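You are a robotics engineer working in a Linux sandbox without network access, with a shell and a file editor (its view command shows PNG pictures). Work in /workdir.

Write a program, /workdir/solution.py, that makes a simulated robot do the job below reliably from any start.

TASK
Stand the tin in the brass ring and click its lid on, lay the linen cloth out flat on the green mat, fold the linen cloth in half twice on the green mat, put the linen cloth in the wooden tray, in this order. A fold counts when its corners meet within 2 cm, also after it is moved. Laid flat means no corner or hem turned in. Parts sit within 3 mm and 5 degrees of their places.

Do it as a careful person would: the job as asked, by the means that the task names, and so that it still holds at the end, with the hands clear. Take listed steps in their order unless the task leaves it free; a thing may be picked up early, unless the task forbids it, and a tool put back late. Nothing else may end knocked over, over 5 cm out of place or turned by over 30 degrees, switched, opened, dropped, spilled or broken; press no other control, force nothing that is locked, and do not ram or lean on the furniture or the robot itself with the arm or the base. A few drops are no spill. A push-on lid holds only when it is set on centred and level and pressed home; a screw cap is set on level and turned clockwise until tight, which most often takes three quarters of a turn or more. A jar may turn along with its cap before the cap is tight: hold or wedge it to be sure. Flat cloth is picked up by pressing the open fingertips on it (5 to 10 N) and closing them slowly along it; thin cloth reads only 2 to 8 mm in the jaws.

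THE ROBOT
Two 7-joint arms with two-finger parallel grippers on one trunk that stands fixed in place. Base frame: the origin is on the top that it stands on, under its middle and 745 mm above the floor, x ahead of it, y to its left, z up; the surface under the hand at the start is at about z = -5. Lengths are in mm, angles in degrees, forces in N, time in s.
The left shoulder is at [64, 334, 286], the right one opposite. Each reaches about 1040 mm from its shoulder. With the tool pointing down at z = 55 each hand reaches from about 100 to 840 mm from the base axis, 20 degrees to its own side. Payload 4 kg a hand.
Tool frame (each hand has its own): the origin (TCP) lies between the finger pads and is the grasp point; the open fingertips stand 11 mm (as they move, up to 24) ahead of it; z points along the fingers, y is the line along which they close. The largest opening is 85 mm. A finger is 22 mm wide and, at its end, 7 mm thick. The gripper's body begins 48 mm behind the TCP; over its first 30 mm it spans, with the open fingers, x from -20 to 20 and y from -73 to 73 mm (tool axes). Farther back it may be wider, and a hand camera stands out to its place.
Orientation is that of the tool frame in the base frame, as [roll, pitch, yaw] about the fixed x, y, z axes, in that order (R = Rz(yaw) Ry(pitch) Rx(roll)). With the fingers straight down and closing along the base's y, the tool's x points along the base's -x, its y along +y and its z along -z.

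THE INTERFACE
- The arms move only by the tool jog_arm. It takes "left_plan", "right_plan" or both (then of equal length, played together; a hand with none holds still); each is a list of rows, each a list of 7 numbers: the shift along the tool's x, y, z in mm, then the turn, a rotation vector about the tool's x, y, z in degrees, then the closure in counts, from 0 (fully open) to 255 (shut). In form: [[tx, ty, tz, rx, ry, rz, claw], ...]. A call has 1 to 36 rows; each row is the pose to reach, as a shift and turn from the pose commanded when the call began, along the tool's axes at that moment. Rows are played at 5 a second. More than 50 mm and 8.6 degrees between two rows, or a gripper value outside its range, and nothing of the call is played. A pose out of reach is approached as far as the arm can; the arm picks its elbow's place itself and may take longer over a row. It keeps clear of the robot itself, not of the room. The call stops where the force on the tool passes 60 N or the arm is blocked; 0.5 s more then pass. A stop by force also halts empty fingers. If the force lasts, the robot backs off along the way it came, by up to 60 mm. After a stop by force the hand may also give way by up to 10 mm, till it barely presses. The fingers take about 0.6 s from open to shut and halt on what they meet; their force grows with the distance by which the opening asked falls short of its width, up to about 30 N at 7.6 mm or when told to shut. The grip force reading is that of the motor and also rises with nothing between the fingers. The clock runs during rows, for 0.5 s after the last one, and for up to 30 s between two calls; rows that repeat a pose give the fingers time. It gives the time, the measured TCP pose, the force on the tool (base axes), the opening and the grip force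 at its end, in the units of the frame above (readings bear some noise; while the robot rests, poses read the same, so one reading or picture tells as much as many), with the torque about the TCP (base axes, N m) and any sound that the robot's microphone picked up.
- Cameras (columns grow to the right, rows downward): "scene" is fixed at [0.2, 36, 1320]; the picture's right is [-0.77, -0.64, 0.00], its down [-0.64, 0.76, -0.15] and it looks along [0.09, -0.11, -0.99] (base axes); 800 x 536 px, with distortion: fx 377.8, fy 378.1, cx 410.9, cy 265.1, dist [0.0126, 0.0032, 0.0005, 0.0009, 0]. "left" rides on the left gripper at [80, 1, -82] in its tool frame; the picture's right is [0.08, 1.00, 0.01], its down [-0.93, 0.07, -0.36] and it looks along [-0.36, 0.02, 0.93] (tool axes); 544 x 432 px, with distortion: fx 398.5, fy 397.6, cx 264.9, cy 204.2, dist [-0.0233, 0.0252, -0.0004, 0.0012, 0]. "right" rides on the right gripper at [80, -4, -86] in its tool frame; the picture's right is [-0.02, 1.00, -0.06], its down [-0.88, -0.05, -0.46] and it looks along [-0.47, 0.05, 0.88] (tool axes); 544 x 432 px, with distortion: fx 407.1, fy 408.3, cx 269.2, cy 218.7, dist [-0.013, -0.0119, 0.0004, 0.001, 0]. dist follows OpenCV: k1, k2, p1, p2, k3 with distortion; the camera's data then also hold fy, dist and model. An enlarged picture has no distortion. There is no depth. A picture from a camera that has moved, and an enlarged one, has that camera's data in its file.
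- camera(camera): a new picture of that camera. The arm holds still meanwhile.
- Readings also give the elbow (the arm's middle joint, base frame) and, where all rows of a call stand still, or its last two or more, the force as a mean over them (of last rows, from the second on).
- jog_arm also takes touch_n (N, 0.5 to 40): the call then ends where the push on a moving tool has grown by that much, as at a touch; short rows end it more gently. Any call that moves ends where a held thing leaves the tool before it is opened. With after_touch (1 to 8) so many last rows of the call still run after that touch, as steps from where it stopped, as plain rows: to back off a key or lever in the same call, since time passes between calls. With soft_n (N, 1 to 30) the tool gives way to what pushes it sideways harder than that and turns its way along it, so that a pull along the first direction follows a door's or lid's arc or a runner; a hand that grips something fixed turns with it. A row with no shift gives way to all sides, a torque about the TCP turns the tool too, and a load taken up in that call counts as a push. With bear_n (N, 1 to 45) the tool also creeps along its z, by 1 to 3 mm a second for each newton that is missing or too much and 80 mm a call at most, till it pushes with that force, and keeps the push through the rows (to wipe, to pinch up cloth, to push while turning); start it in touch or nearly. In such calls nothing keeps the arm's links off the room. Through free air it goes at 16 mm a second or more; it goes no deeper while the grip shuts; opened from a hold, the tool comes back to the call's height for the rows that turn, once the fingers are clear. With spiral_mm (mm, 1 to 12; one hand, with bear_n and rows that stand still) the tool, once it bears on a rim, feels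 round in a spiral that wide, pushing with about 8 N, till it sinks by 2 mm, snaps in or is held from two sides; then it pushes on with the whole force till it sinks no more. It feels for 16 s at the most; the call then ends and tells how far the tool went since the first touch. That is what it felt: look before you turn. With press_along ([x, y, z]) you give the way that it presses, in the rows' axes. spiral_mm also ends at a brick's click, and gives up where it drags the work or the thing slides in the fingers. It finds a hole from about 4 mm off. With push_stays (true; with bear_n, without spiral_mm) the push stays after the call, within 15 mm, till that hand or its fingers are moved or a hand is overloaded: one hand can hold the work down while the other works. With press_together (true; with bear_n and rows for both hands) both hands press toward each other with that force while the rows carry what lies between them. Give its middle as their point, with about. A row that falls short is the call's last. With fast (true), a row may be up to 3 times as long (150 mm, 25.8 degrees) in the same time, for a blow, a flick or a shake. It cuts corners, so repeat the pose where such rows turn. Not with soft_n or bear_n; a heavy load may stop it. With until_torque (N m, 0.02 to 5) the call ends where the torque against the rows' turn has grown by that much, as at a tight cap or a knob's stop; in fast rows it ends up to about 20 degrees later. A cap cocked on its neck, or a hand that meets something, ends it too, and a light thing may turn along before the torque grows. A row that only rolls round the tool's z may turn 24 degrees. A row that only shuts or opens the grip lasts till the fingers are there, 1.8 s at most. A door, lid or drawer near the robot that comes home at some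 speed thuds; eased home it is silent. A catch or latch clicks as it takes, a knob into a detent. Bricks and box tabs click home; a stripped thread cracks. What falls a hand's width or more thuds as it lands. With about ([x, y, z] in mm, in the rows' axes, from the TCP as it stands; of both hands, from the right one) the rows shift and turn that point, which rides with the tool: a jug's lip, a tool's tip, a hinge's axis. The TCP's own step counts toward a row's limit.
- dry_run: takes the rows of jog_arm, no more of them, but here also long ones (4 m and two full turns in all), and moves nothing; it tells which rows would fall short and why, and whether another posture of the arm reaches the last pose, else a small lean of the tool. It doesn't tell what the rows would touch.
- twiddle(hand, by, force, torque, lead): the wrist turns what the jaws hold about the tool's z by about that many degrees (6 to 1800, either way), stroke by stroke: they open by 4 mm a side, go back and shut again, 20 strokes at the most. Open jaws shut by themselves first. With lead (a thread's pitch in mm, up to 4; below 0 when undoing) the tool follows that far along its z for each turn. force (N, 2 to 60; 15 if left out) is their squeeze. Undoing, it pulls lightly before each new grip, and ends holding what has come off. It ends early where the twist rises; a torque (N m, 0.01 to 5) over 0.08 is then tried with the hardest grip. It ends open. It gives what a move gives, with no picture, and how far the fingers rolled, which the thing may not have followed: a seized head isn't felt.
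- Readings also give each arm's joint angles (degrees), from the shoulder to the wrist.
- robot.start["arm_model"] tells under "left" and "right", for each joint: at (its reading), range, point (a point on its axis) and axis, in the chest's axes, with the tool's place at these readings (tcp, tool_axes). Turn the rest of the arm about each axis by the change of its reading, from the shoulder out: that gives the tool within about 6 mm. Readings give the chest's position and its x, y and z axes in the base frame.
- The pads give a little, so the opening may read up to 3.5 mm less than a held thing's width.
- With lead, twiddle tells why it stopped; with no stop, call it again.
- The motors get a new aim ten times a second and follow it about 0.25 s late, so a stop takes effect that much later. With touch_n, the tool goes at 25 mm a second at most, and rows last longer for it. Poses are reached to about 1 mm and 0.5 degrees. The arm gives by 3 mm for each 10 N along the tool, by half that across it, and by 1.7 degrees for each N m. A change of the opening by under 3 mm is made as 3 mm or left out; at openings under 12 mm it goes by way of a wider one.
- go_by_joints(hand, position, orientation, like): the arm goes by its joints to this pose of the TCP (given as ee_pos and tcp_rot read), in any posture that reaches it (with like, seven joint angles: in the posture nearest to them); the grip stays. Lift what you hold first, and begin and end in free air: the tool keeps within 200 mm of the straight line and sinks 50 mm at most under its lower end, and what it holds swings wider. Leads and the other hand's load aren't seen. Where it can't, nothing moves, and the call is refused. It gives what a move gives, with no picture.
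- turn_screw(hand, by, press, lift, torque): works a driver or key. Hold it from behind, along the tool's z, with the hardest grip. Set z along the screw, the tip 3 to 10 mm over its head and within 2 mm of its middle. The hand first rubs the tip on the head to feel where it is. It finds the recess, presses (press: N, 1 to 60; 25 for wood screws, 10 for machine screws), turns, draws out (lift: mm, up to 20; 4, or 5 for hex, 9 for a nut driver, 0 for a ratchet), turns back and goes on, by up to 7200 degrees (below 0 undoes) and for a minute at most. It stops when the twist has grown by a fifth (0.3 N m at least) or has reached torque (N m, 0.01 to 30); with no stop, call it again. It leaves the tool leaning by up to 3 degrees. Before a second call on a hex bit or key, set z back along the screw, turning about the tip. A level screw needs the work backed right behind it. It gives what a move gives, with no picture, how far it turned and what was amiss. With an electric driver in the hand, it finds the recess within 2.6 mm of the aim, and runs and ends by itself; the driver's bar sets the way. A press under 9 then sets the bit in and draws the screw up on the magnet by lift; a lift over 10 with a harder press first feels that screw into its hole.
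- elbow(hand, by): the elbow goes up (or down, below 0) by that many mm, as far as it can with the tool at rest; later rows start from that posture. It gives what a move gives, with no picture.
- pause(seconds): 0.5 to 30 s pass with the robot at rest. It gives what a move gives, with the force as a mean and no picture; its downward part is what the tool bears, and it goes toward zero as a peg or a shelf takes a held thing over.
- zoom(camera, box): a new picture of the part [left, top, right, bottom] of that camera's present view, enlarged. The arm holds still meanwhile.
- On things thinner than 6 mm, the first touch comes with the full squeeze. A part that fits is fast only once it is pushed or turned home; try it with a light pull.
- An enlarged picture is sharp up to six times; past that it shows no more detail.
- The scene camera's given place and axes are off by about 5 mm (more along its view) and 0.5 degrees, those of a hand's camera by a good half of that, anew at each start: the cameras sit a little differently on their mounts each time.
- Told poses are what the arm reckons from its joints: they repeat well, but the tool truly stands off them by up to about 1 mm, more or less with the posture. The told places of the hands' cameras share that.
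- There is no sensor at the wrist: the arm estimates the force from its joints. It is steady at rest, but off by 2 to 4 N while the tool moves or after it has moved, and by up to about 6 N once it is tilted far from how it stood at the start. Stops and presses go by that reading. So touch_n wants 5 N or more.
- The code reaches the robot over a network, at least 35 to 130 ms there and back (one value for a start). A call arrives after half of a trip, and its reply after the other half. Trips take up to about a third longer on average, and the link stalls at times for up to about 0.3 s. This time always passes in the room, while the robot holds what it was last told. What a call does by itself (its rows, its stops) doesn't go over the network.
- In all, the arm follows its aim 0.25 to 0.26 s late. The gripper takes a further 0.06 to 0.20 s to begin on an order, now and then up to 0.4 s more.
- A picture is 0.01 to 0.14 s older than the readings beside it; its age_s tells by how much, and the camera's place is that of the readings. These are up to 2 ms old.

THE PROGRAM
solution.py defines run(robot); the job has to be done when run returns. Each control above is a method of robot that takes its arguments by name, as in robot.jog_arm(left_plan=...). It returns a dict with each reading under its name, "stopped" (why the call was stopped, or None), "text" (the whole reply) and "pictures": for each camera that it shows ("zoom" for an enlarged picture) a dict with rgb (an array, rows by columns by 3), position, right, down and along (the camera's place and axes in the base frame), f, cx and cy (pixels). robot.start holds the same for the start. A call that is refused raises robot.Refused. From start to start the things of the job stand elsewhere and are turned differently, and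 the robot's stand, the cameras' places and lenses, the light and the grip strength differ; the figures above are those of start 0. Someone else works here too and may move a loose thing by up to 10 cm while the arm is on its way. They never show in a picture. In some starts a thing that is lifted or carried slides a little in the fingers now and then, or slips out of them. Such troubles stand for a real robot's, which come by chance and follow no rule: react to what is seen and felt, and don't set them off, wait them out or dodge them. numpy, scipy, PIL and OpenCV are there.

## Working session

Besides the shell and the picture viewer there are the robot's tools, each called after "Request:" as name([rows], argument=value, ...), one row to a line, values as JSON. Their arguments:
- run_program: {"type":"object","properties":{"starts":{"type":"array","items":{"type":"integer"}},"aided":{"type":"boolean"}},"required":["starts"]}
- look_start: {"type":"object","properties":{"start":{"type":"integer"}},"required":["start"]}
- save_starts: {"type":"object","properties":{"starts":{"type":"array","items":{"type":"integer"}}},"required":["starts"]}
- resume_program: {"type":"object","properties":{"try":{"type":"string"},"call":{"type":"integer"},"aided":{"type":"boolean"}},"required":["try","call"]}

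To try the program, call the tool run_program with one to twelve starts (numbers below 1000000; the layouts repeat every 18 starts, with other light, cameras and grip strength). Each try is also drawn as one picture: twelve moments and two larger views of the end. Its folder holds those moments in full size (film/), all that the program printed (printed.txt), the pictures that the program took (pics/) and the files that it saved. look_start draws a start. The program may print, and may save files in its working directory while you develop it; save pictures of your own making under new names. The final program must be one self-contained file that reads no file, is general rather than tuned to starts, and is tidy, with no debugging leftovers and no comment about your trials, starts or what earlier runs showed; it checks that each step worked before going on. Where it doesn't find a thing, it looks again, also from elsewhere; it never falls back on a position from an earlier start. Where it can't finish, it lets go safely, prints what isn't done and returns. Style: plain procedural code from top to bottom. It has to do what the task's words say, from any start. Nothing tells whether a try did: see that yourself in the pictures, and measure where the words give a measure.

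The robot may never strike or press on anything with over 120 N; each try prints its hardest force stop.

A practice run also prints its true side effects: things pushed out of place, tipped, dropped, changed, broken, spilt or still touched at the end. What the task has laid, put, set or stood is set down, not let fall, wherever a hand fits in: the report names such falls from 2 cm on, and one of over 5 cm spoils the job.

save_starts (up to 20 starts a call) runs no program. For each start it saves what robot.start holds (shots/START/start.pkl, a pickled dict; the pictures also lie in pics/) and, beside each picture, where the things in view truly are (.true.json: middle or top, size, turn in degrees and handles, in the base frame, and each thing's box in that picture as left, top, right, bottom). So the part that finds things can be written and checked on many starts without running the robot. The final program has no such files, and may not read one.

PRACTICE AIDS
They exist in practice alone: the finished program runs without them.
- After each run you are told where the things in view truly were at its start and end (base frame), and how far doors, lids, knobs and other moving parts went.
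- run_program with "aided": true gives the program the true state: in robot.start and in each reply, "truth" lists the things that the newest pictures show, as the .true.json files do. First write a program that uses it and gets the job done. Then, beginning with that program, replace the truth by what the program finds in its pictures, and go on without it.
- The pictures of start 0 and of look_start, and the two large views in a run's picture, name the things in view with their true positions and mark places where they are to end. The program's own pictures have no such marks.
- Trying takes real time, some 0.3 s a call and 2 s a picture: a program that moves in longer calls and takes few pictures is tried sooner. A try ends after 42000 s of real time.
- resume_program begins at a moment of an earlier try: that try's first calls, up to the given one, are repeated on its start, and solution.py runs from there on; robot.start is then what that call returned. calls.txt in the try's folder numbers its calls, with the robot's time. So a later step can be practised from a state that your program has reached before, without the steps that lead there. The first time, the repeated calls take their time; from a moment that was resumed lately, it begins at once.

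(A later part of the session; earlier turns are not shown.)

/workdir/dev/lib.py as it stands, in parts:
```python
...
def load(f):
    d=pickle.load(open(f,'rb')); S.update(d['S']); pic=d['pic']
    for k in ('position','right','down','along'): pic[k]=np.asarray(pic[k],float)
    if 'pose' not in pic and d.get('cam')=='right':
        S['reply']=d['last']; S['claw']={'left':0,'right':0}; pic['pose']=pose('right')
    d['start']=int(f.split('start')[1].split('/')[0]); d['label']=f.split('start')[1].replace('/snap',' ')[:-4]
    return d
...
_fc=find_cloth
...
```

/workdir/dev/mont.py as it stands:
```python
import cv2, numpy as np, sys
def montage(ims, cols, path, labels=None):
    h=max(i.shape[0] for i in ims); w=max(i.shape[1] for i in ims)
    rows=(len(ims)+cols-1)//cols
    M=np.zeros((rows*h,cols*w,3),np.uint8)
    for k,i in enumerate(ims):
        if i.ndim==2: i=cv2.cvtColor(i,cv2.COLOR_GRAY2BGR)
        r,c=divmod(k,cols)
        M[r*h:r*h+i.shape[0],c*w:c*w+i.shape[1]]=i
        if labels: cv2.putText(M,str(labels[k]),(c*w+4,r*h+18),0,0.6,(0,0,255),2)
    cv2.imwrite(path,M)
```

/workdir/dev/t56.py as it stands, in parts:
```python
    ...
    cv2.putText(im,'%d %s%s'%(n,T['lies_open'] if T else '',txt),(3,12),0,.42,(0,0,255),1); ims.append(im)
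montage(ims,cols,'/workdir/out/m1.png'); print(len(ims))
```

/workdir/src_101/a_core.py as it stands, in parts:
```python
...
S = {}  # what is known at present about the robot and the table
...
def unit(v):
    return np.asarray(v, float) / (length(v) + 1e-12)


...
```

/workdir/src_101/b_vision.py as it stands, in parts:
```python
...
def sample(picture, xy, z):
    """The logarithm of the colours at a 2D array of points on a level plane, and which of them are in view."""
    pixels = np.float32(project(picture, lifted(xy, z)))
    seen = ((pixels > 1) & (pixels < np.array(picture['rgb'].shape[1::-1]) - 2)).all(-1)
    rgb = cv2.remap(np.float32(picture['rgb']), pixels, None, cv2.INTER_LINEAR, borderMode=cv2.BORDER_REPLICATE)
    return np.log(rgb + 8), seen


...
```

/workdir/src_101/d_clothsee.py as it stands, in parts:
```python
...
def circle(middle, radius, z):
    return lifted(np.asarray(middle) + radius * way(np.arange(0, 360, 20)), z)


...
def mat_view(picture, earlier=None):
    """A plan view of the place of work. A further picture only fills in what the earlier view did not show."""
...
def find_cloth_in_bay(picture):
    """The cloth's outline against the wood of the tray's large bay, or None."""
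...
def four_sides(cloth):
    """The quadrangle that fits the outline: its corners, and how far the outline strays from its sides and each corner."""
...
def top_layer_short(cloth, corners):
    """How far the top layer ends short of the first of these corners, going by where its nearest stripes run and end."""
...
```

```bash
cd /workdir/dev && cat > t58.py <<'EOF'
import os; os.environ['QUIET']='1'
from lib import *
ims=[]
for a in sys.argv[1:]:
    r,n=a.split(':'); f=glob.glob(f'/workdir/runs/{r}/snap{int(n):02d}.pkl')[0]
    d=load(f); im=d['pic']['rgb'][...,::-1].copy(); cv2.putText(im,a,(3,14),0,.5,(0,0,255),1); ims.append(im)
montage(ims,3,'/workdir/out/m1.png')
EOF
python3 t58.py '101*246:58' '101*246:83' '101*246:84' '101*246:80' '101*246:81' '101*246:82'; sed -n 575,622p ../runs/101_start246/log.txt | cut -c1-220; ls ../runs/101_start246/pics | tail -40 | tr '\n' ' '
```

```text
taken r t 2351.9 rt 4097 call 950 [490.0, -143.6, 21.0, 127.4, -20.5, -15.9, 255.0] F [1.5, 1.3, 2.1] w 2.1 32.1 J [27, 59, 2, 71, 4, 75, -81]
CLOTH 0.49 top 22 [[67, -293, 2], [56, 25, 8], [57, 24, 7], [65, -310, 1]]
CLOTH 0.49 top 22 [[67, -293, 2], [56, 25, 8], [57, 24, 7], [65, -310, 1]]
over l t 2360.5 rt 4141 call 954 [172.7, -208.7, 28.7, 125.4, 8.4, -11.1, 255.0] F [2.3, -2.9, 5.8] w 2.1 31.8 J [96, 46, 22, 99, -21, 26, -9]
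over r t 2360.5 rt 4141 call 954 [269.1, -296.6, 25.6, 125.2, -13.0, -9.2, 255.0] F [0.4, 0.8, 2.0] w 2.1 32.1 J [20, 34, 5, 136, 6, 25, -76]
CLOTH 0.25 top 29 [[74, -306, 2], [67, -286, 20], [68, -285, 18], [70, -322, 1]]
CLOTH 0.25 top 28 [[74, -306, 2], [69, -286, 18], [69, -285, 17], [72, -322, 1]]
FOLD2 {'left': 0, 'right': 16}
  snap 80 cloth call 963 t 2378.8
CLOTH 0.26 top 20 [[72, -310, 2], [61, -330, 3], [68, -309, 10], [69, -326, 1]]
   seen [165.0, 162.0, 164.0, 169.0] skew 1 4 wavy 1.8 blunt 4.6 hidden 0 [[89, -160], [71, -331], [-94, -315], [-83, -148]]
NOTE excess [4.0, -3.0, -1.0, 3.0] wavy 2 blunt 5 gap 23
NOTE stripes [34.9, 61.8, 86.6] [4.0, 3.0, 0.0]
  snap 81 slant call 965 t 2381.4
NOTE stands -1.8 gap 23
CLOTH 0.26 top 20 [[72, -310, 2], [61, -330, 3], [68, -309, 10], [69, -326, 1]]
pushed 1.8 l t 2402.2 rt 4199 call 971 [394.7, -63.3, 7.0, 37.5, -0.1, 0.1, 0.0] F [0.1, -3.2, 5.7] w 85.1 0.5 J [33, 53, -28, 91, 32, 44, 67]
  snap 82 cloth call 975 t 2410.8
CLOTH 0.24 top 15 [[99, 30, -4], [121, 23, 0], [100, 27, 8], [116, 23, -14]]
   seen [126.0, 168.0, 133.0, 170.0] skew -1 -1 wavy 1.0 blunt 2.6 hidden 174 [[120, -4], [122, -135], [-47, -140], [-50, -4]]
NOTE excess [1.0, 2.0] wavy 1 blunt 3 gap 27
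overhangs {'left': np.float64(21.8), 'right': np.float64(19.5)} [20.0, 20.5] [23.6, 18.6]
  snap 83 cloth call 977 t 2415.6
    round lid on the tin 0.67
    tray 0.16 [549.0, -437.0] 122.0 [300.0, 230.0] 0.68 40
bay [529.7, -406.0] 122.0 [213.8, 217.0] {'name': 'wooden tray', 'top': [529.0, -405.0, -1.0], 'size': [210.0, 216.0], 'yaw': 122.0}
tilts {'left': 66, 'right': 26} {'right': np.float64(0.0), 'left': np.float64(22.0)}
under l t 2436.8 rt 4225 call 982 [383.9, 15.6, 32.8, 141.7, -32.5, -59.6, 45.0] F [0.0, -4.4, 0.2] w 70.4 0.0 J [5, 67, -4, 99, -62, 71, 84]
under r t 2436.8 rt 4225 call 982 [471.1, -87.8, 8.4, 127.6, -20.7, -16.4, 146.9] F [1.4, 0.0, 1.7] w 35.6 0.3 J [33, 62, 2, 68, 2, 77, -85]
CLOTH 0.24 top 14 [[98, 31, 11], [121, 23, 9], [100, 26, 13], [116, 29, 7]]
CLOTH 0.24 top 14 [[98, 31, 11], [121, 23, 9], [100, 26, 13], [116, 29, 7]]
taken l t 2441.9 rt 4241 call 985 [398.7, 29.7, 6.5, 141.7, -33.0, -60.1, 255.0] F [-1.1, -4.8, 6.3] w 3.2 31.4 J [4, 71, -2, 94, -61, 73, 84]
taken r t 2441.9 rt 4241 call 985 [458.6, -95.8, 21.2, 127.7, -20.7, -15.6, 255.0] F [1.1, 1.8, 3.2] w 12.0 31.2 J [32, 58, 1, 72, 1, 75, -84]
CLOTH 0.24 top 28 [[98, 32, 10], [120, 25, 7], [100, 28, 10], [115, 30, 9]]
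CLOTH 0.24 top 28 [[98, 32, 10], [120, 25, 7], [100, 28, 10], [115, 30, 9]]
hung l t 2446.3 rt 4257 call 988 [387.5, -92.8, 201.4, 132.3, -4.6, -31.7, 255.0] F [1.0, -3.2, 0.7] w 2.8 31.5 J [40, 27, 5, 102, -46, 45, 43]
hung r t 2446.3 rt 4257 call 988 [448.5, -217.3, 188.6, 127.5, 0.1, -0.2, 255.0] F [1.2, 0.8, -0.1] w 11.3 28.5 J [17, 20, 2, 105, 0, 55, -68]
CLOTH 0.06 top 202 [[7, -48, 201], [30, -52, 195], [9, -50, 200], [25, -48, 201]]
in tray l t 2456.4 rt 4294 call 991 [557.2, -304.2, 34.1, 126.8, -8.5, -32.1, 255.0] F [-1.9, -4.1, 7.6] w 3.2 32.1 J [42, 78, 6, 26, -39, 65, 26]
in tray r t 2456.4 rt 4294 call 991 [609.0, -433.6, 31.2, 121.9, -0.1, -0.3, 255.0] F [0.3, 0.2, 5.7] w 11.3 28.3 J [-6, 51, 8, 82, -8, 48, -42]
CLOTH 0.23 top 41 [[-263, -44, 34], [-241, -45, 28], [-262, -45, 32], [-247, -42, 33]]
TRAY
  snap 84 bay call 999 t 2472.9
CLOTH 0.16 top 65 [[-263, -225, 7], [-262, -217, 11], [-267, -217, 16], [-242, -117, 7]]
   seen [195.0, 63.0, 180.0, 179.0] skew -9 16 wavy 41.2 blunt 11.6 hidden 42 [[-230, -68], [-271, -228], [-344, -237], [-423, -79]]
NOTE excess [-3.0, -94.0, 9.0, 24.0] wavy 41 blunt 12 gap 110
MISHAP the folded cloth's corners do not meet
put down l t 2472.9 rt 4341 call 999 [449.8, 400.0, 230.0, 126.9, 0.1, -0.1, 0.0] F [0.5, -1.5, 1.7] w 85.1 0.0 J [-11, 16, 0, 102, 0, 61, 64]
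738_right.json 738_right.png 740_right.json 740_right.png 742_right.json 742_right.png 744_right.json 744_right.png 754_right.json 754_right.png 756_right.json 756_right.png 758_right.json 758_right.png 772_right.json 772_right.png 796_right.json 796_right.png 817_right.json 817_right.png 838_right.json 838_right.png 858_right.json 858_right.png 880_right.json 880_right.png 901_right.json 901_right.png 915_right.json 915_right.png 930_right.json 930_right.png 944_right.json 944_right.png 958_right.json 958_right.png 972_right.json 972_right.png 987_right.json 987_right.png 
```

View /workdir/out/m1.png

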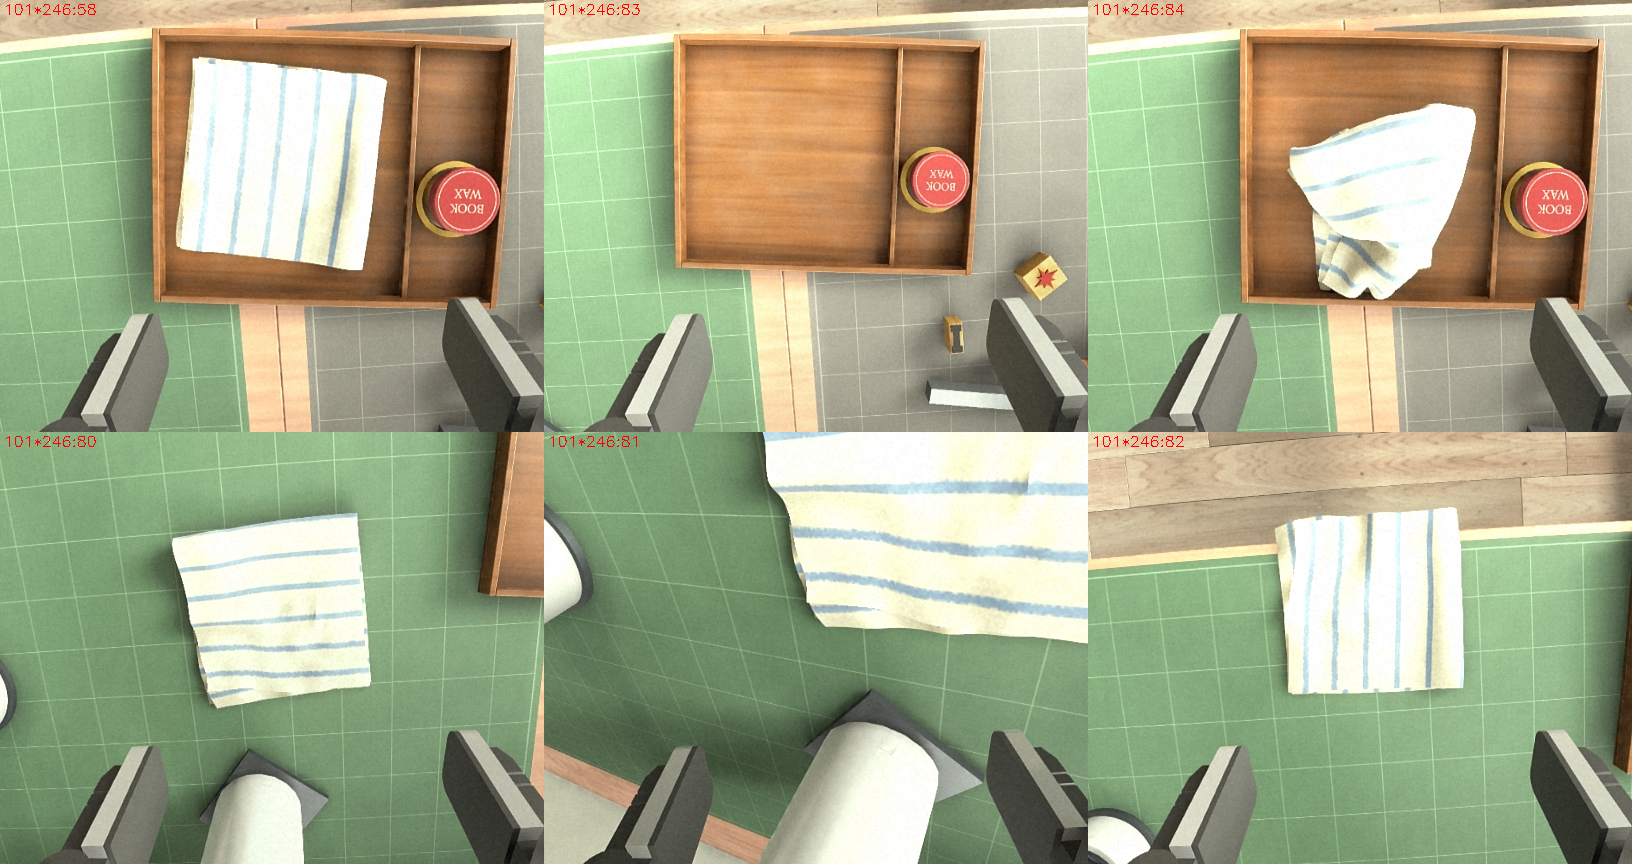

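```bash
cd /workdir/dev && ls ../runs | cut -c1-3 | sort | uniq -c | tr '\n' ' '; grep -l "top_layer_short" t*.py; cat t52.py 2>/dev/null | head -40
```

```text
      1 002       1 003       4 004      12 005      12 006       1 007       1 008       1 009       1 010       1 011       1 012       1 013       1 014       1 015       1 016       1 017       1 018       1 019      12 020       3 021       1 022      10 023       1 024       1 025      12 026       1 027       1 028       1 029       1 030       1 031       1 032       1 033       1 034       1 035       1 036       1 037       1 038       1 039       1 040       1 041       1 042       1 043       1 044      12 045       1 046       1 047       1 048      12 049       1 050       1 051      12 052      12 053       1 054      12 055       1 056       1 057       1 058       1 059       1 060       1 061       1 062      12 063       1 064       1 065       1 066       1 067       1 068       1 069       1 070       1 071       1 072       1 073       1 074       1 075       1 076       1 077      12 078      12 079       1 080       1 081       1 082       1 083       1 084       1 085       1 086      12 087       1 088       1 089      12 090       1 091       1 092       1 093       1 094       1 095       1 096       1 097       1 098       1 099      12 100      12 101 t45.py
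t46.py
t55.py
import lib,re
from lib import *
R='/workdir/runs/089_start206/snap%02d.pkl'
c=lib._fc(mat_view(load(R%2)['pic'],lib._fc(mat_view(load(R%1)['pic']))))
P=[load(R%n)['pic'] for n in (3,4)]
tips = tips_of(c, four_sides(c)[0]); front = tips[np.argsort(tips @ S['v'])[2:]] - S['v'] * 5
ims=[]
for xy in front:
    o=unit(xy-front.mean(0)); print(uv(xy),[hem_beyond(p,xy,o,4) for p in P])
    for p in P:
        t=np.arange(-30,30,.15); col,_=sample(p,xy+t[None,:,None]*o-t[:,None,None]*S['v'],S['z0']+2); im=np.uint8(np.exp(col)-8)[...,::-1].copy()
        cv2.circle(im,(200+int(hem_beyond(p,xy,o,4)/.15),200),3,(0,0,255),1); ims.append(im)
montage(ims,4,'/workdir/out/m1.png')
```

```bash
cd /workdir/dev && cat t55.py; time python3 t55.py 063 | tail -150
```

```text
import os; os.environ['QUIET']='1'
import lib
from lib import *
D=pickle.load(open('/tmp/ds.pkl','rb'))
rows=[]; got={}
def lg(*a):
    if a[1]=='stripes': got['r'],got['e']=a[2],a[3]
lib.log=lg
for x in D:
    if x['e'][2] not in ('two','tray') or x['e'][0].split('/')[-1]<sys.argv[1]: continue
    S.update(x['S']); cloth=x['cloth']; c,w,b=four_sides(cloth)
    ex=side_lengths(c)-S['side']/2; o=max(-ex.min()-2,ex.max(),w+2,b.max()+1)
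    k=np.argmax(c@(S['u']+(-1 if x['e'][2]=='two' else 1)*S['v']))
    c=np.roll(c,-k,0); b=np.roll(b,-k)
    P=x['P']; G=np.linalg.norm(P[:,None]-P,axis=-1).max(); G2=np.linalg.norm(P[:,None,:2]-P[:,:2],axis=-1).max()
    got.clear(); t=top_layer_short(cloth,c)
    if o>14: continue
    rows.append((x['e'][2],G,x['label'].ljust(8)+' %s G%2d/%2d'%(x['e'][2].ljust(4),G,G2)+' o%4.1f (ex %d %d w%.0f b%.0f,%.0f) top %4.1f %s %s d%s z%s'%(o,ex.min(),ex.max(),w,b[0],b[1:].max(),t,got.get('r',np.zeros(0)).round().astype(int),got.get('e',np.zeros(0)).astype(int),np.linalg.norm(P[:,:2]-c[0],axis=1).round().astype(int),(P[:,2]-P[:,2].min()).round().astype(int))))
for r in sorted(rows): print(r[2])
205 41   tray G 6/ 5 o 4.3 (ex -4 0 w2 b2,2) top  2.0 [23 53 82] [3 1 1] d[1 2 2 7] z[0 1 2 3]
221 58   tray G 7/ 6 o 4.4 (ex -3 -2 w2 b1,2) top  5.5 [21 52 82] [0 0 0] d[6 4 6 2] z[3 0 1 1]
217 63   tray G 7/ 7 o 5.0 (ex -5 0 w3 b-0,3) top  9.0 [24 52 81] [13  5  0] d[3 5 5 3] z[2 0 0 2]
179 61   tray G 7/ 7 o 7.1 (ex -2 0 w4 b4,6) top  5.0 [19 48 77] [6 4 5] d[ 7  3  3 10] z[0 1 2 3]
212 107  tray G 8/ 8 o 6.2 (ex -6 0 w3 b5,5) top  1.7 [25 54 83] [2 0 0] d[13  7  5  8] z[6 0 7 7]
146 41   tray G 8/ 8 o 6.0 (ex -3 -1 w2 b5,3) top  3.3 [27 56 86] [0 0 0] d[6 4 5 6] z[0 1 1 3]
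201 38   tray G 8/ 8 o 5.0 (ex -6 -1 w3 b1,3) top  2.5 [21 49 78] [3 2 1] d[6 2 8 7] z[0 4 4 4]
158 40   tray G 8/ 8 o 7.6 (ex -9 3 w3 b4,5) top  4.4 [26 56 85] [2 3 2] d[10  6  1  7] z[0 1 2 7]
180 76   tray G 9/ 9 o 7.9 (ex -4 3 w6 b7,5) top  6.0 [23 52 82] [8 4 2] d[12 12  9 12] z[0 1 4 4]
150 51   tray G 9/ 9 o 4.1 (ex -3 2 w2 b3,3) top  1.5 [25 54 85] [0 0 0] d[10  5  5  5] z[0 0 1 6]
214 95   tray G 9/ 7 o 6.7 (ex -3 2 w5 b3,3) top  3.6 [20 50 80] [2 3 4] d[9 8 6 9] z[5 0 9 5]
195 46   tray G10/ 8 o 4.5 (ex -3 0 w3 b2,3) top  6.5 [18 45 73] [7 6 3] d[2 3 6 9] z[0 1 8 6]
155 66   tray G10/10 o 4.9 (ex -5 0 w3 b1,4) top 34.0 [24 54 83] [35 33  0] d[ 8  6  3 12] z[0 1 3 4]
192 43   tray G10/10 o10.5 (ex -4 6 w8 b5,4) top 24.6 [48 78] [6 3] d[ 8  8  5 15] z[0 4 4 5]
151 57   tray G10/ 8 o 4.5 (ex -2 1 w3 b2,3) top  6.0 [29 58 87] [3 3 6] d[6 3 4 9] z[0 2 5 9]
202 118  tray G11/ 6 o 4.4 (ex -5 0 w2 b3,3) top  3.9 [25 55 85] [2 3 2] d[7 6 6 2] z[9 0 0 3]
148 46   tray G11/11 o 7.3 (ex -3 -1 w5 b5,3) top  6.5 [29 57 88] [5 4 2] d[ 8  8  6 10] z[0 1 2 3]
153 37   tray G11/11 o 4.3 (ex -4 2 w2 b1,3) top  4.3 [27 55 84] [3 3 4] d[12  8  1  8] z[0 1 2 4]
162 74   tray G11/11 o 4.5 (ex -5 0 w2 b4,3) top  0.0 [21 50 79] [0 0 0] d[ 4  3  3 11] z[0 2 3 4]
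200 56   tray G12/12 o 8.3 (ex -4 2 w6 b3,6) top  8.7 [32 61 90] [2 3 4] d[ 3 10 10 12] z[0 0 1 2]
160 38   tray G12/11 o 4.6 (ex -1 2 w1 b1,4) top  6.1 [30 59 88] [0 1 3] d[ 5  1  5 11] z[0 1 2 5]
210 78   tray G12/12 o 5.5 (ex -1 4 w4 b2,4) top  2.0 [23 52 80] [0 3 4] d[10 10 10  4] z[4 0 3 3]
168 79   tray G13/13 o 5.0 (ex -4 4 w2 b4,4) top  5.7 [29 58 88] [2 3 3] d[17  9  6 16] z[0 1 0 2]
177 67   tray G13/10 o 6.3 (ex 1 6 w2 b3,4) top 12.3 [22 54 80] [10  0 12] d[15 10  6 16] z[ 0  8  8 12]
145 86   tray G13/13 o 4.1 (ex -4 4 w2 b1,3) top  7.3 [21 51 82] [7 7 2] d[10 12  3 12] z[0 2 3 4]
197 48   tray G13/13 o 5.4 (ex -6 2 w3 b1,3) top  4.9 [28 56 86] [5 1 4] d[11  9  1 13] z[0 1 4 5]
199 85   tray G13/ 8 o 5.4 (ex -3 1 w2 b4,3) top  6.5 [19 47 77] [7 6 7] d[ 7 10  6 11] z[ 0  1 12  9]
216 86   tray G14/10 o 4.8 (ex -4 2 w3 b0,3) top  7.5 [23 53 82] [8 6 6] d[11 10 10  1] z[10  0  0  2]
204 52   tray G14/14 o 7.9 (ex -9 1 w3 b1,2) top  8.2 [17 47 77] [9 7 7] d[ 4  5  0 14] z[0 1 6 4]
208 54   tray G16/14 o 5.2 (ex -4 0 w2 b3,4) top  7.3 [31 60 90] [0 0 0] d[ 2  2  5 14] z[0 2 6 8]
188 59   tray G16/13 o 7.9 (ex -6 -3 w6 b3,4) top  9.0 [23 52 82] [10  8  7] d[ 6  4  3 16] z[0 0 2 9]
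174 38   tray G16/15 o 4.7 (ex 0 4 w2 b1,2) top  2.7 [20 49 78] [2 3 2] d[17 12  1  6] z[0 6 6 8]
213 69   tray G17/16 o 5.2 (ex -7 0 w3 b3,4) top 10.4 [34 64 93] [1 0 0] d[17  5  5  5] z[7 0 1 0]
207 78   tray G18/16 o 6.2 (ex -2 2 w4 b2,3) top  0.1 [24 53 83] [0 0 0] d[13  2  1 17] z[ 0  1 10  9]
167 103  tray G18/18 o 5.1 (ex -4 1 w3 b3,3) top  2.8 [24 53 82] [3 2 1] d[13 17  3  6] z[ 0  2  3 10]
198 65   tray G19/13 o 5.4 (ex -3 4 w3 b2,4) top  2.2 [19 48 77] [0 4 1] d[ 5  5  6 18] z[ 0  6 10 13]
186 43   tray G19/16 o 5.3 (ex -4 0 w3 b1,3) top 14.5 [16 45 74] [14 15 15] d[ 5  1  5 17] z[ 0  8  9 11]
209 42   tray G21/17 o 4.4 (ex -1 4 w2 b1,3) top  8.5 [22 52 82] [9 7 5] d[ 5  2  2 17] z[ 0  1  2 14]
182 55   tray G22/ 7 o 4.3 (ex -1 0 w2 b2,2) top  2.5 [18 47 76] [5 0 0] d[ 6  4  3 11] z[ 0  0  6 21]
172 83   tray G22/22 o 6.1 (ex -3 4 w4 b3,3) top  5.0 [29 57 86] [0 0 0] d[23 23  1 10] z[0 1 1 4]
185 07   tray G24/23 o 7.3 (ex -6 3 w5 b6,6) top 16.6 [26 55 85] [18 15 13] d[11 13  5 20] z[0 0 0 6]
206 59   tray G31/31 o 7.1 (ex -4 -1 w5 b-1,4) top  8.0 [16 43 75] [10  0  9] d[31  2  2 15] z[0 0 2 5]
144 64   tray G31/31 o 9.2 (ex -2 9 w7 b6,3) top 20.0 [24 45 77] [28  7 21] d[18  8 10 30] z[0 3 6 3]
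183 46   tray G53/52 o 9.4 (ex -11 1 w7 b7,2) top 19.6 [39 72 99] [ 0  4 10] d[10  8 17 52] z[0 1 8 6]
161 43   tray G198/198 o 8.6 (ex -10 4 w4 b5,4) top  1.0 [22 49 79] [2 0 0] d[ 14   9   7 206] z[ 0  0 14  3]
217 59   two  G 6/ 6 o 7.0 (ex -9 2 w2 b2,4) top 14.9 [28 54 83] [17 12  0] d[1 6 6 1] z[2 0 0 2]
221 54   two  G 7/ 6 o 4.0 (ex -2 0 w2 b1,3) top  3.0 [21 51 81] [0 0 0] d[7 8 5 1] z[3 0 1 2]
205 36   two  G 7/ 6 o 4.2 (ex 0 3 w2 b3,3) top  1.1 [24 54 83] [0 0 0] d[5 5 3 7] z[0 1 1 4]
180 73   two  G 7/ 7 o 6.4 (ex -6 5 w4 b5,3) top  6.6 [25 54 84] [7 6 5] d[13 12  6 11] z[0 1 3 4]
146 38   two  G 8/ 8 o 5.7 (ex -3 1 w2 b5,3) top  3.3 [27 56 87] [0 0 0] d[8 7 6 7] z[0 4 3 5]
204 47   two  G 9/ 8 o 4.3 (ex -2 2 w2 b2,3) top  2.6 [25 55 83] [ 2  1 11] d[ 8  8  3 12] z[0 1 5 6]
212 103  two  G 9/ 8 o 7.4 (ex -4 2 w3 b6,3) top  3.4 [27 54 82] [2 0 0] d[14 10  8  9] z[8 0 7 7]
201 33   two  G 9/ 9 o 5.1 (ex -6 2 w3 b2,4) top  3.5 [23 49 77] [2 5 3] d[11  6  8  8] z[0 5 5 5]
179 58   two  G10/ 9 o 6.1 (ex -1 4 w3 b5,5) top  5.0 [16 47 77] [0 4 3] d[10  5  6 13] z[0 0 1 2]
162 71   two  G10/10 o 4.9 (ex -3 2 w2 b4,2) top  1.0 [21 50 80] [2 0 0] d[8 5 3 9] z[0 2 2 3]
202 86   two  G10/ 6 o 9.9 (ex -4 9 w3 b2,6) top 10.8 [30 60 89] [9 8 7] d[ 4 10 10  4] z[8 0 0 8]
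158 37   two  G10/10 o 5.9 (ex -1 2 w3 b3,5) top  3.9 [27 57 85] [1 2 2] d[11  8  2  7] z[0 0 1 6]
160 35   two  G10/ 9 o 5.3 (ex -2 5 w2 b0,3) top  2.4 [26 55 85] [0 0 0] d[7 1 3 8] z[0 1 2 6]
211 90   two  G10/10 o 9.4 (ex -5 1 w7 b4,3) top  4.5 [17 46 76] [9 0 0] d[9 5 9 6] z[5 0 1 3]
202 57   two  G10/ 7 o 6.1 (ex -2 3 w3 b3,5) top 12.1 [26 55 84] [12 12 10] d[ 7 11 11  7] z[8 0 0 8]
148 43   two  G11/11 o 6.7 (ex -7 3 w4 b6,5) top  9.6 [33 61 91] [3 3 4] d[11 10  7 12] z[0 0 1 3]
218 41   two  G11/10 o 8.6 (ex -2 3 w7 b3,6) top  2.3 [19 49 79] [0 0 0] d[ 4 11 11  4] z[5 0 0 5]
150 48   two  G11/11 o 5.2 (ex 0 4 w3 b3,3) top  2.7 [26 56 86] [0 0 0] d[9 5 5 3] z[0 1 1 9]
218 76   two  G11/ 6 o 5.0 (ex 0 4 w2 b2,4) top  4.0 [23 52 80] [4 4 4] d[5 3 3 2] z[10  0  0  0]
214 91   two  G12/ 2 o 7.1 (ex -4 6 w5 b3,5) top  5.2 [18 48 78] [3 5 7] d[ 9 10  9  9] z[11  0 12 11]
195 43   two  G12/ 7 o 5.0 (ex -3 3 w2 b1,4) top  1.5 [23 49 76] [0 3 0] d[2 4 7 9] z[ 0  2 10 10]
193 49   two  G13/10 o 8.5 (ex -3 4 w7 b6,7) top  3.1 [27 55 86] [2 0 3] d[11 11 10 16] z[ 0  2  8 11]
151 53   two  G13/11 o 5.3 (ex 0 2 w2 b3,4) top  8.4 [30 59 89] [5 6 9] d[10  5  6 13] z[0 1 2 9]
187 51   two  G13/12 o 8.9 (ex -2 8 w3 b4,5) top 12.5 [36 65 95] [5 3 3] d[11  9  5 18] z[0 1 0 6]
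197 30   two  G13/12 o 9.9 (ex 1 4 w7 b2,9) top  2.1 [25 52 81] [4 0 0] d[16 16  4 12] z[0 1 5 5]
155 61   two  G14/13 o 5.7 (ex -2 3 w3 b2,5) top  5.0 [29 58 86] [0 0 2] d[10  5  1 15] z[0 2 3 6]
197 45   two  G14/12 o 6.0 (ex 0 5 w1 b2,5) top  6.9 [29 58 87] [5 4 8] d[14 13  1 14] z[1 0 1 8]
213 64   two  G14/13 o 6.8 (ex -5 1 w5 b3,4) top  8.2 [30 59 89] [5 6 5] d[16  7  5  4] z[7 0 1 0]
202 114  two  G15/ 7 o 5.6 (ex -1 4 w2 b5,3) top  2.6 [26 56 85] [0 0 0] d[11  9  9  4] z[14  0  0  3]
210 74   two  G15/15 o 7.4 (ex 2 5 w5 b2,6) top  4.1 [22 51 79] [1 5 6] d[ 9 13 13  1] z[4 0 3 3]
153 33   two  G15/12 o 4.3 (ex -2 4 w2 b0,3) top 11.8 [28 56 85] [ 7 12 12] d[12  9  3 11] z[0 4 9 9]
192 40   two  G15/13 o 7.2 (ex -1 7 w3 b2,5) top  5.5 [20 49 79] [11  0  0] d[13  8  5 16] z[0 0 9 8]
204 73   two  G16/16 o 4.3 (ex -4 2 w2 b-0,3) top 27.6 [23 58 84] [34  4 15] d[ 6  2 12 17] z[0 7 6 7]
216 82   two  G16/15 o 5.6 (ex -5 4 w2 b1,5) top  8.6 [25 54 85] [ 8  9 10] d[10 18 18  3] z[10  0  0  2]
177 64   two  G16/13 o 7.4 (ex 3 7 w3 b3,5) top 14.4 [20 52 77] [11  0 15] d[21 14  8 18] z[ 0  9 10 11]
219 45   two  G16/15 o 8.0 (ex 1 4 w5 b7,3) top 14.4 [38 68 98] [0 0 0] d[17 10 11  8] z[8 0 1 1]
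200 51   two  G16/15 o 5.3 (ex 0 1 w2 b4,3) top 11.0 [35 62 91] [1 1 3] d[ 5 10 11 15] z[0 0 5 6]
183 43   two  G17/15 o 7.3 (ex -5 2 w5 b5,3) top 10.3 [34 64 94] [0 2 3] d[ 8  7 11 13] z[0 1 8 8]
185 52   two  G17/16 o14.0 (ex 0 6 w12 b1,12) top 13.1 [33 60 88] [10  9 11] d[19 18  6 19] z[ 0  1  5 10]
199 80   two  G17/ 8 o 6.5 (ex 0 4 w3 b5,6) top  8.5 [22 51 81] [9 8 0] d[10 12  9 15] z[ 0  0 16 10]
145 83   two  G17/17 o 4.4 (ex -5 4 w2 b2,3) top  3.7 [15 46 77] [0 0 5] d[11 14  4 14] z[0 1 3 4]
174 35   two  G17/16 o 7.5 (ex 0 7 w2 b1,4) top  2.9 [20 50 78] [0 0 0] d[20 15  4  6] z[0 6 6 7]
188 55   two  G17/13 o 5.3 (ex -1 2 w2 b3,4) top  7.9 [27 56 84] [7 8 9] d[ 8  6  5 18] z[ 0  0  3 13]
167 100  two  G19/19 o 7.3 (ex 2 5 w5 b5,5) top  4.4 [27 52 80] [4 3 0] d[15 19  7  9] z[ 0  2  4 11]
168 76   two  G19/19 o 5.9 (ex 0 5 w2 b5,5) top  9.4 [33 62 93] [1 2 4] d[20 13  7 19] z[0 2 0 2]
208 49   two  G19/17 o 5.8 (ex -5 5 w3 b3,5) top  4.3 [26 56 86] [0 3 0] d[ 5  6  6 19] z[ 0  2  9 11]
144 39   two  G19/17 o12.4 (ex 2 7 w7 b3,11) top 41.0 [26 49 77] [14 42 49] d[14  9  3 20] z[ 0  1  1 10]
207 73   two  G19/17 o 7.4 (ex 0 5 w5 b0,6) top  4.7 [25 52 84] [9 0 5] d[18  4  2 19] z[ 0  0  9 10]
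179 38   two  G20/18 o 6.5 (ex -7 6 w4 b5,3) top 41.3 [ 34  57 119] [ 3 49 41] d[20 13  8 15] z[0 4 4 8]
167 36   two  G20/20 o 7.8 (ex 0 7 w3 b1,5) top  2.0 [19 47 77] [4 0 3] d[20 21  1  9] z[0 1 4 8]
219 60   two  G21/18 o 5.9 (ex 1 3 w3 b5,3) top 17.3 [22 52 80] [16 18 17] d[20  8  8  7] z[12  0  0  1]
170 94   two  G21/16 o11.6 (ex 0 11 w5 b-1,5) top  1.3 [25 53 82] [0 1 3] d[20 18  8 10] z[ 0  7 14 15]
185 81   two  G21/21 o11.9 (ex -4 11 w4 b2,5) top 34.5 [14 45 73] [30 38  0] d[24 25  5 10] z[ 0 11  6  9]
172 80   two  G22/22 o 6.7 (ex -3 5 w5 b2,4) top  2.7 [26 55 85] [2 1 4] d[18 22  3 10] z[3 2 0 6]
185 32   two  G22/22 o 9.1 (ex -4 9 w7 b6,5) top 17.5 [28 59 89] [17 16 15] d[24 22  8 25] z[0 0 0 6]
170 135  two  G23/15 o11.9 (ex 0 11 w7 b-1,7) top  4.1 [23 52 82] [2 5 7] d[21 22  7 14] z[ 0  1 17 19]
182 52   two  G23/ 8 o 4.5 (ex -1 2 w3 b2,3) top  0.0 [18 46 76] [0 0 0] d[11  6  4 12] z[ 0  0  5 23]
147 55   two  G24/24 o10.2 (ex -12 7 w4 b3,4) top 10.1 [34 60 89] [0 2 0] d[25 27  5 14] z[0 2 1 3]
185 01   two  G24/23 o 7.6 (ex -2 7 w3 b6,5) top 18.3 [28 58 88] [18 17 15] d[15 15  8 24] z[1 2 0 8]
193 62   two  G24/24 o 8.0 (ex -4 2 w6 b6,6) top  6.0 [24 51 77] [ 4  7 11] d[21 16 10 24] z[0 6 7 9]
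186 40   two  G24/20 o 7.4 (ex 0 5 w3 b1,6) top 16.5 [18 46 75] [16 17 18] d[11  4  7 19] z[ 0  7 14 13]
198 60   two  G24/18 o 6.9 (ex 0 6 w4 b1,5) top  2.0 [20 48 78] [0 4 2] d[ 8  7  7 24] z[ 0  4 16 19]
209 37   two  G25/18 o 5.4 (ex 0 4 w2 b2,4) top  8.7 [24 54 84] [8 7 6] d[ 9  4  4 20] z[ 0  2  5 19]
172 49   two  G26/23 o 7.7 (ex -3 7 w3 b-1,5) top  1.5 [18 43 69] [0 3 0] d[18 25  4  6] z[ 0  0  3 17]
199 38   two  G26/26 o 8.5 (ex 0 4 w6 b4,3) top  6.6 [20 50 80] [7 4 0] d[ 7  9  8 26] z[0 1 4 5]
144 60   two  G27/25 o 8.8 (ex -1 8 w7 b8,6) top 21.5 [24 51 82] [23 20 17] d[18  9 10 25] z[0 0 3 9]
187 82   two  G28/28 o 9.8 (ex -3 9 w3 b2,7) top  5.6 [25 54 84] [6 5 1] d[29  1 15 17] z[0 0 1 9]
175 152  two  G28/28 o 9.5 (ex 0 7 w8 b2,8) top  7.5 [16 43 74] [15  0  8] d[26 28  1 20] z[0 1 0 1]
170 53   two  G30/30 o 9.5 (ex -2 9 w4 b2,7) top  0.9 [25 53 82] [0 0 0] d[30 33  4 12] z[0 5 6 8]
216 47   two  G30/29 o 6.0 (ex -4 2 w4 b2,5) top 20.5 [17 45 75] [24 17  0] d[33 13  5  6] z[9 0 0 7]
206 54   two  G31/31 o 6.6 (ex -3 2 w5 b4,5) top  8.1 [16 47 77] [11  0  0] d[36  4  5 17] z[0 0 1 4]
219 102  two  G33/30 o 5.8 (ex -1 2 w4 b2,5) top 29.2 [ 53  80 109] [0 3 6] d[36 35  7  9] z[23  0 14 14]
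145 69   two  G38/38 o 8.6 (ex -6 4 w7 b1,7) top  6.9 [26 53 83] [8 5 5] d[38 15  3 18] z[0 0 0 4]
180 53   two  G41/37 o 3.9 (ex -2 3 w2 b1,3) top 18.5 [19 54 83] [0 3 3] d[39  3  5 39] z[ 0  5 11 24]
161 39   two  G210/210 o 4.7 (ex -1 2 w2 b2,4) top  0.6 [23 53 83] [0 0 0] d[ 12  10   4 215] z[0 0 9 6]
real	0m1.973s
user	0m1.297s
sys	0m0.245s
```

```bash
cd /workdir/dev && cat > t59.py <<'EOF'
import os; os.environ['QUIET']='1'
import lib
from lib import *
ims=[]
_se=lib.stripe_end
keep=[]
def se(stripes,row):
    r=_se(stripes,row); keep.append((stripes,r)); return r
lib.stripe_end=se
for a in sys.argv[1:]:
    r,n=a.split(':'); f=sorted(glob.glob(f'/workdir/runs/{r}/snap{int(n):02d}.pkl'))[0]
    d=load(f); tray=d['tag']=='bay'
    cloth=find_cloth_in_bay(d['pic']) if tray else lib._fc(mat_view(d['pic']))
    c=four_sides(cloth)[0]; c=np.roll(c,-np.argmax(c@(S['u']+(1 if tray else -1)*S['v'])),0)
    keep.clear(); t=top_layer_short(cloth,c)
    sides, ticks = np.array([unit(c[k] - c[0]) for k in (1, 3)]), np.arange(-10,115,125/375)
    col,_=sample(d['pic'], c[0] + np.stack(np.meshgrid(ticks, ticks), -1) @ sides, cloth['z'])
    A=np.uint8(np.clip(np.exp(col)-8,0,255))[:375,:375,::-1].copy()
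    s=keep[0][0]; B=cv2.cvtColor(cv2.resize(np.uint8(np.clip(s/np.percentile(s[15:,15:],99),0,1)*255),None,fx=3,fy=3),cv2.COLOR_GRAY2BGR)
    for _,(row,cn) in keep: cv2.circle(B,(int(cn*3),int(row*3)),5,(0,0,255),1)
    cv2.putText(A,a+' %.0f'%t,(3,14),0,.5,(0,0,255),1); ims+=[A,B]
montage(ims,4,'/workdir/out/m1.png')
EOF
python3 t59.py '101*246:58' '0*155:66' '090*217:59' '0*204:73' '090*216:47' '0*144:64'
```

```text
(no output)
```

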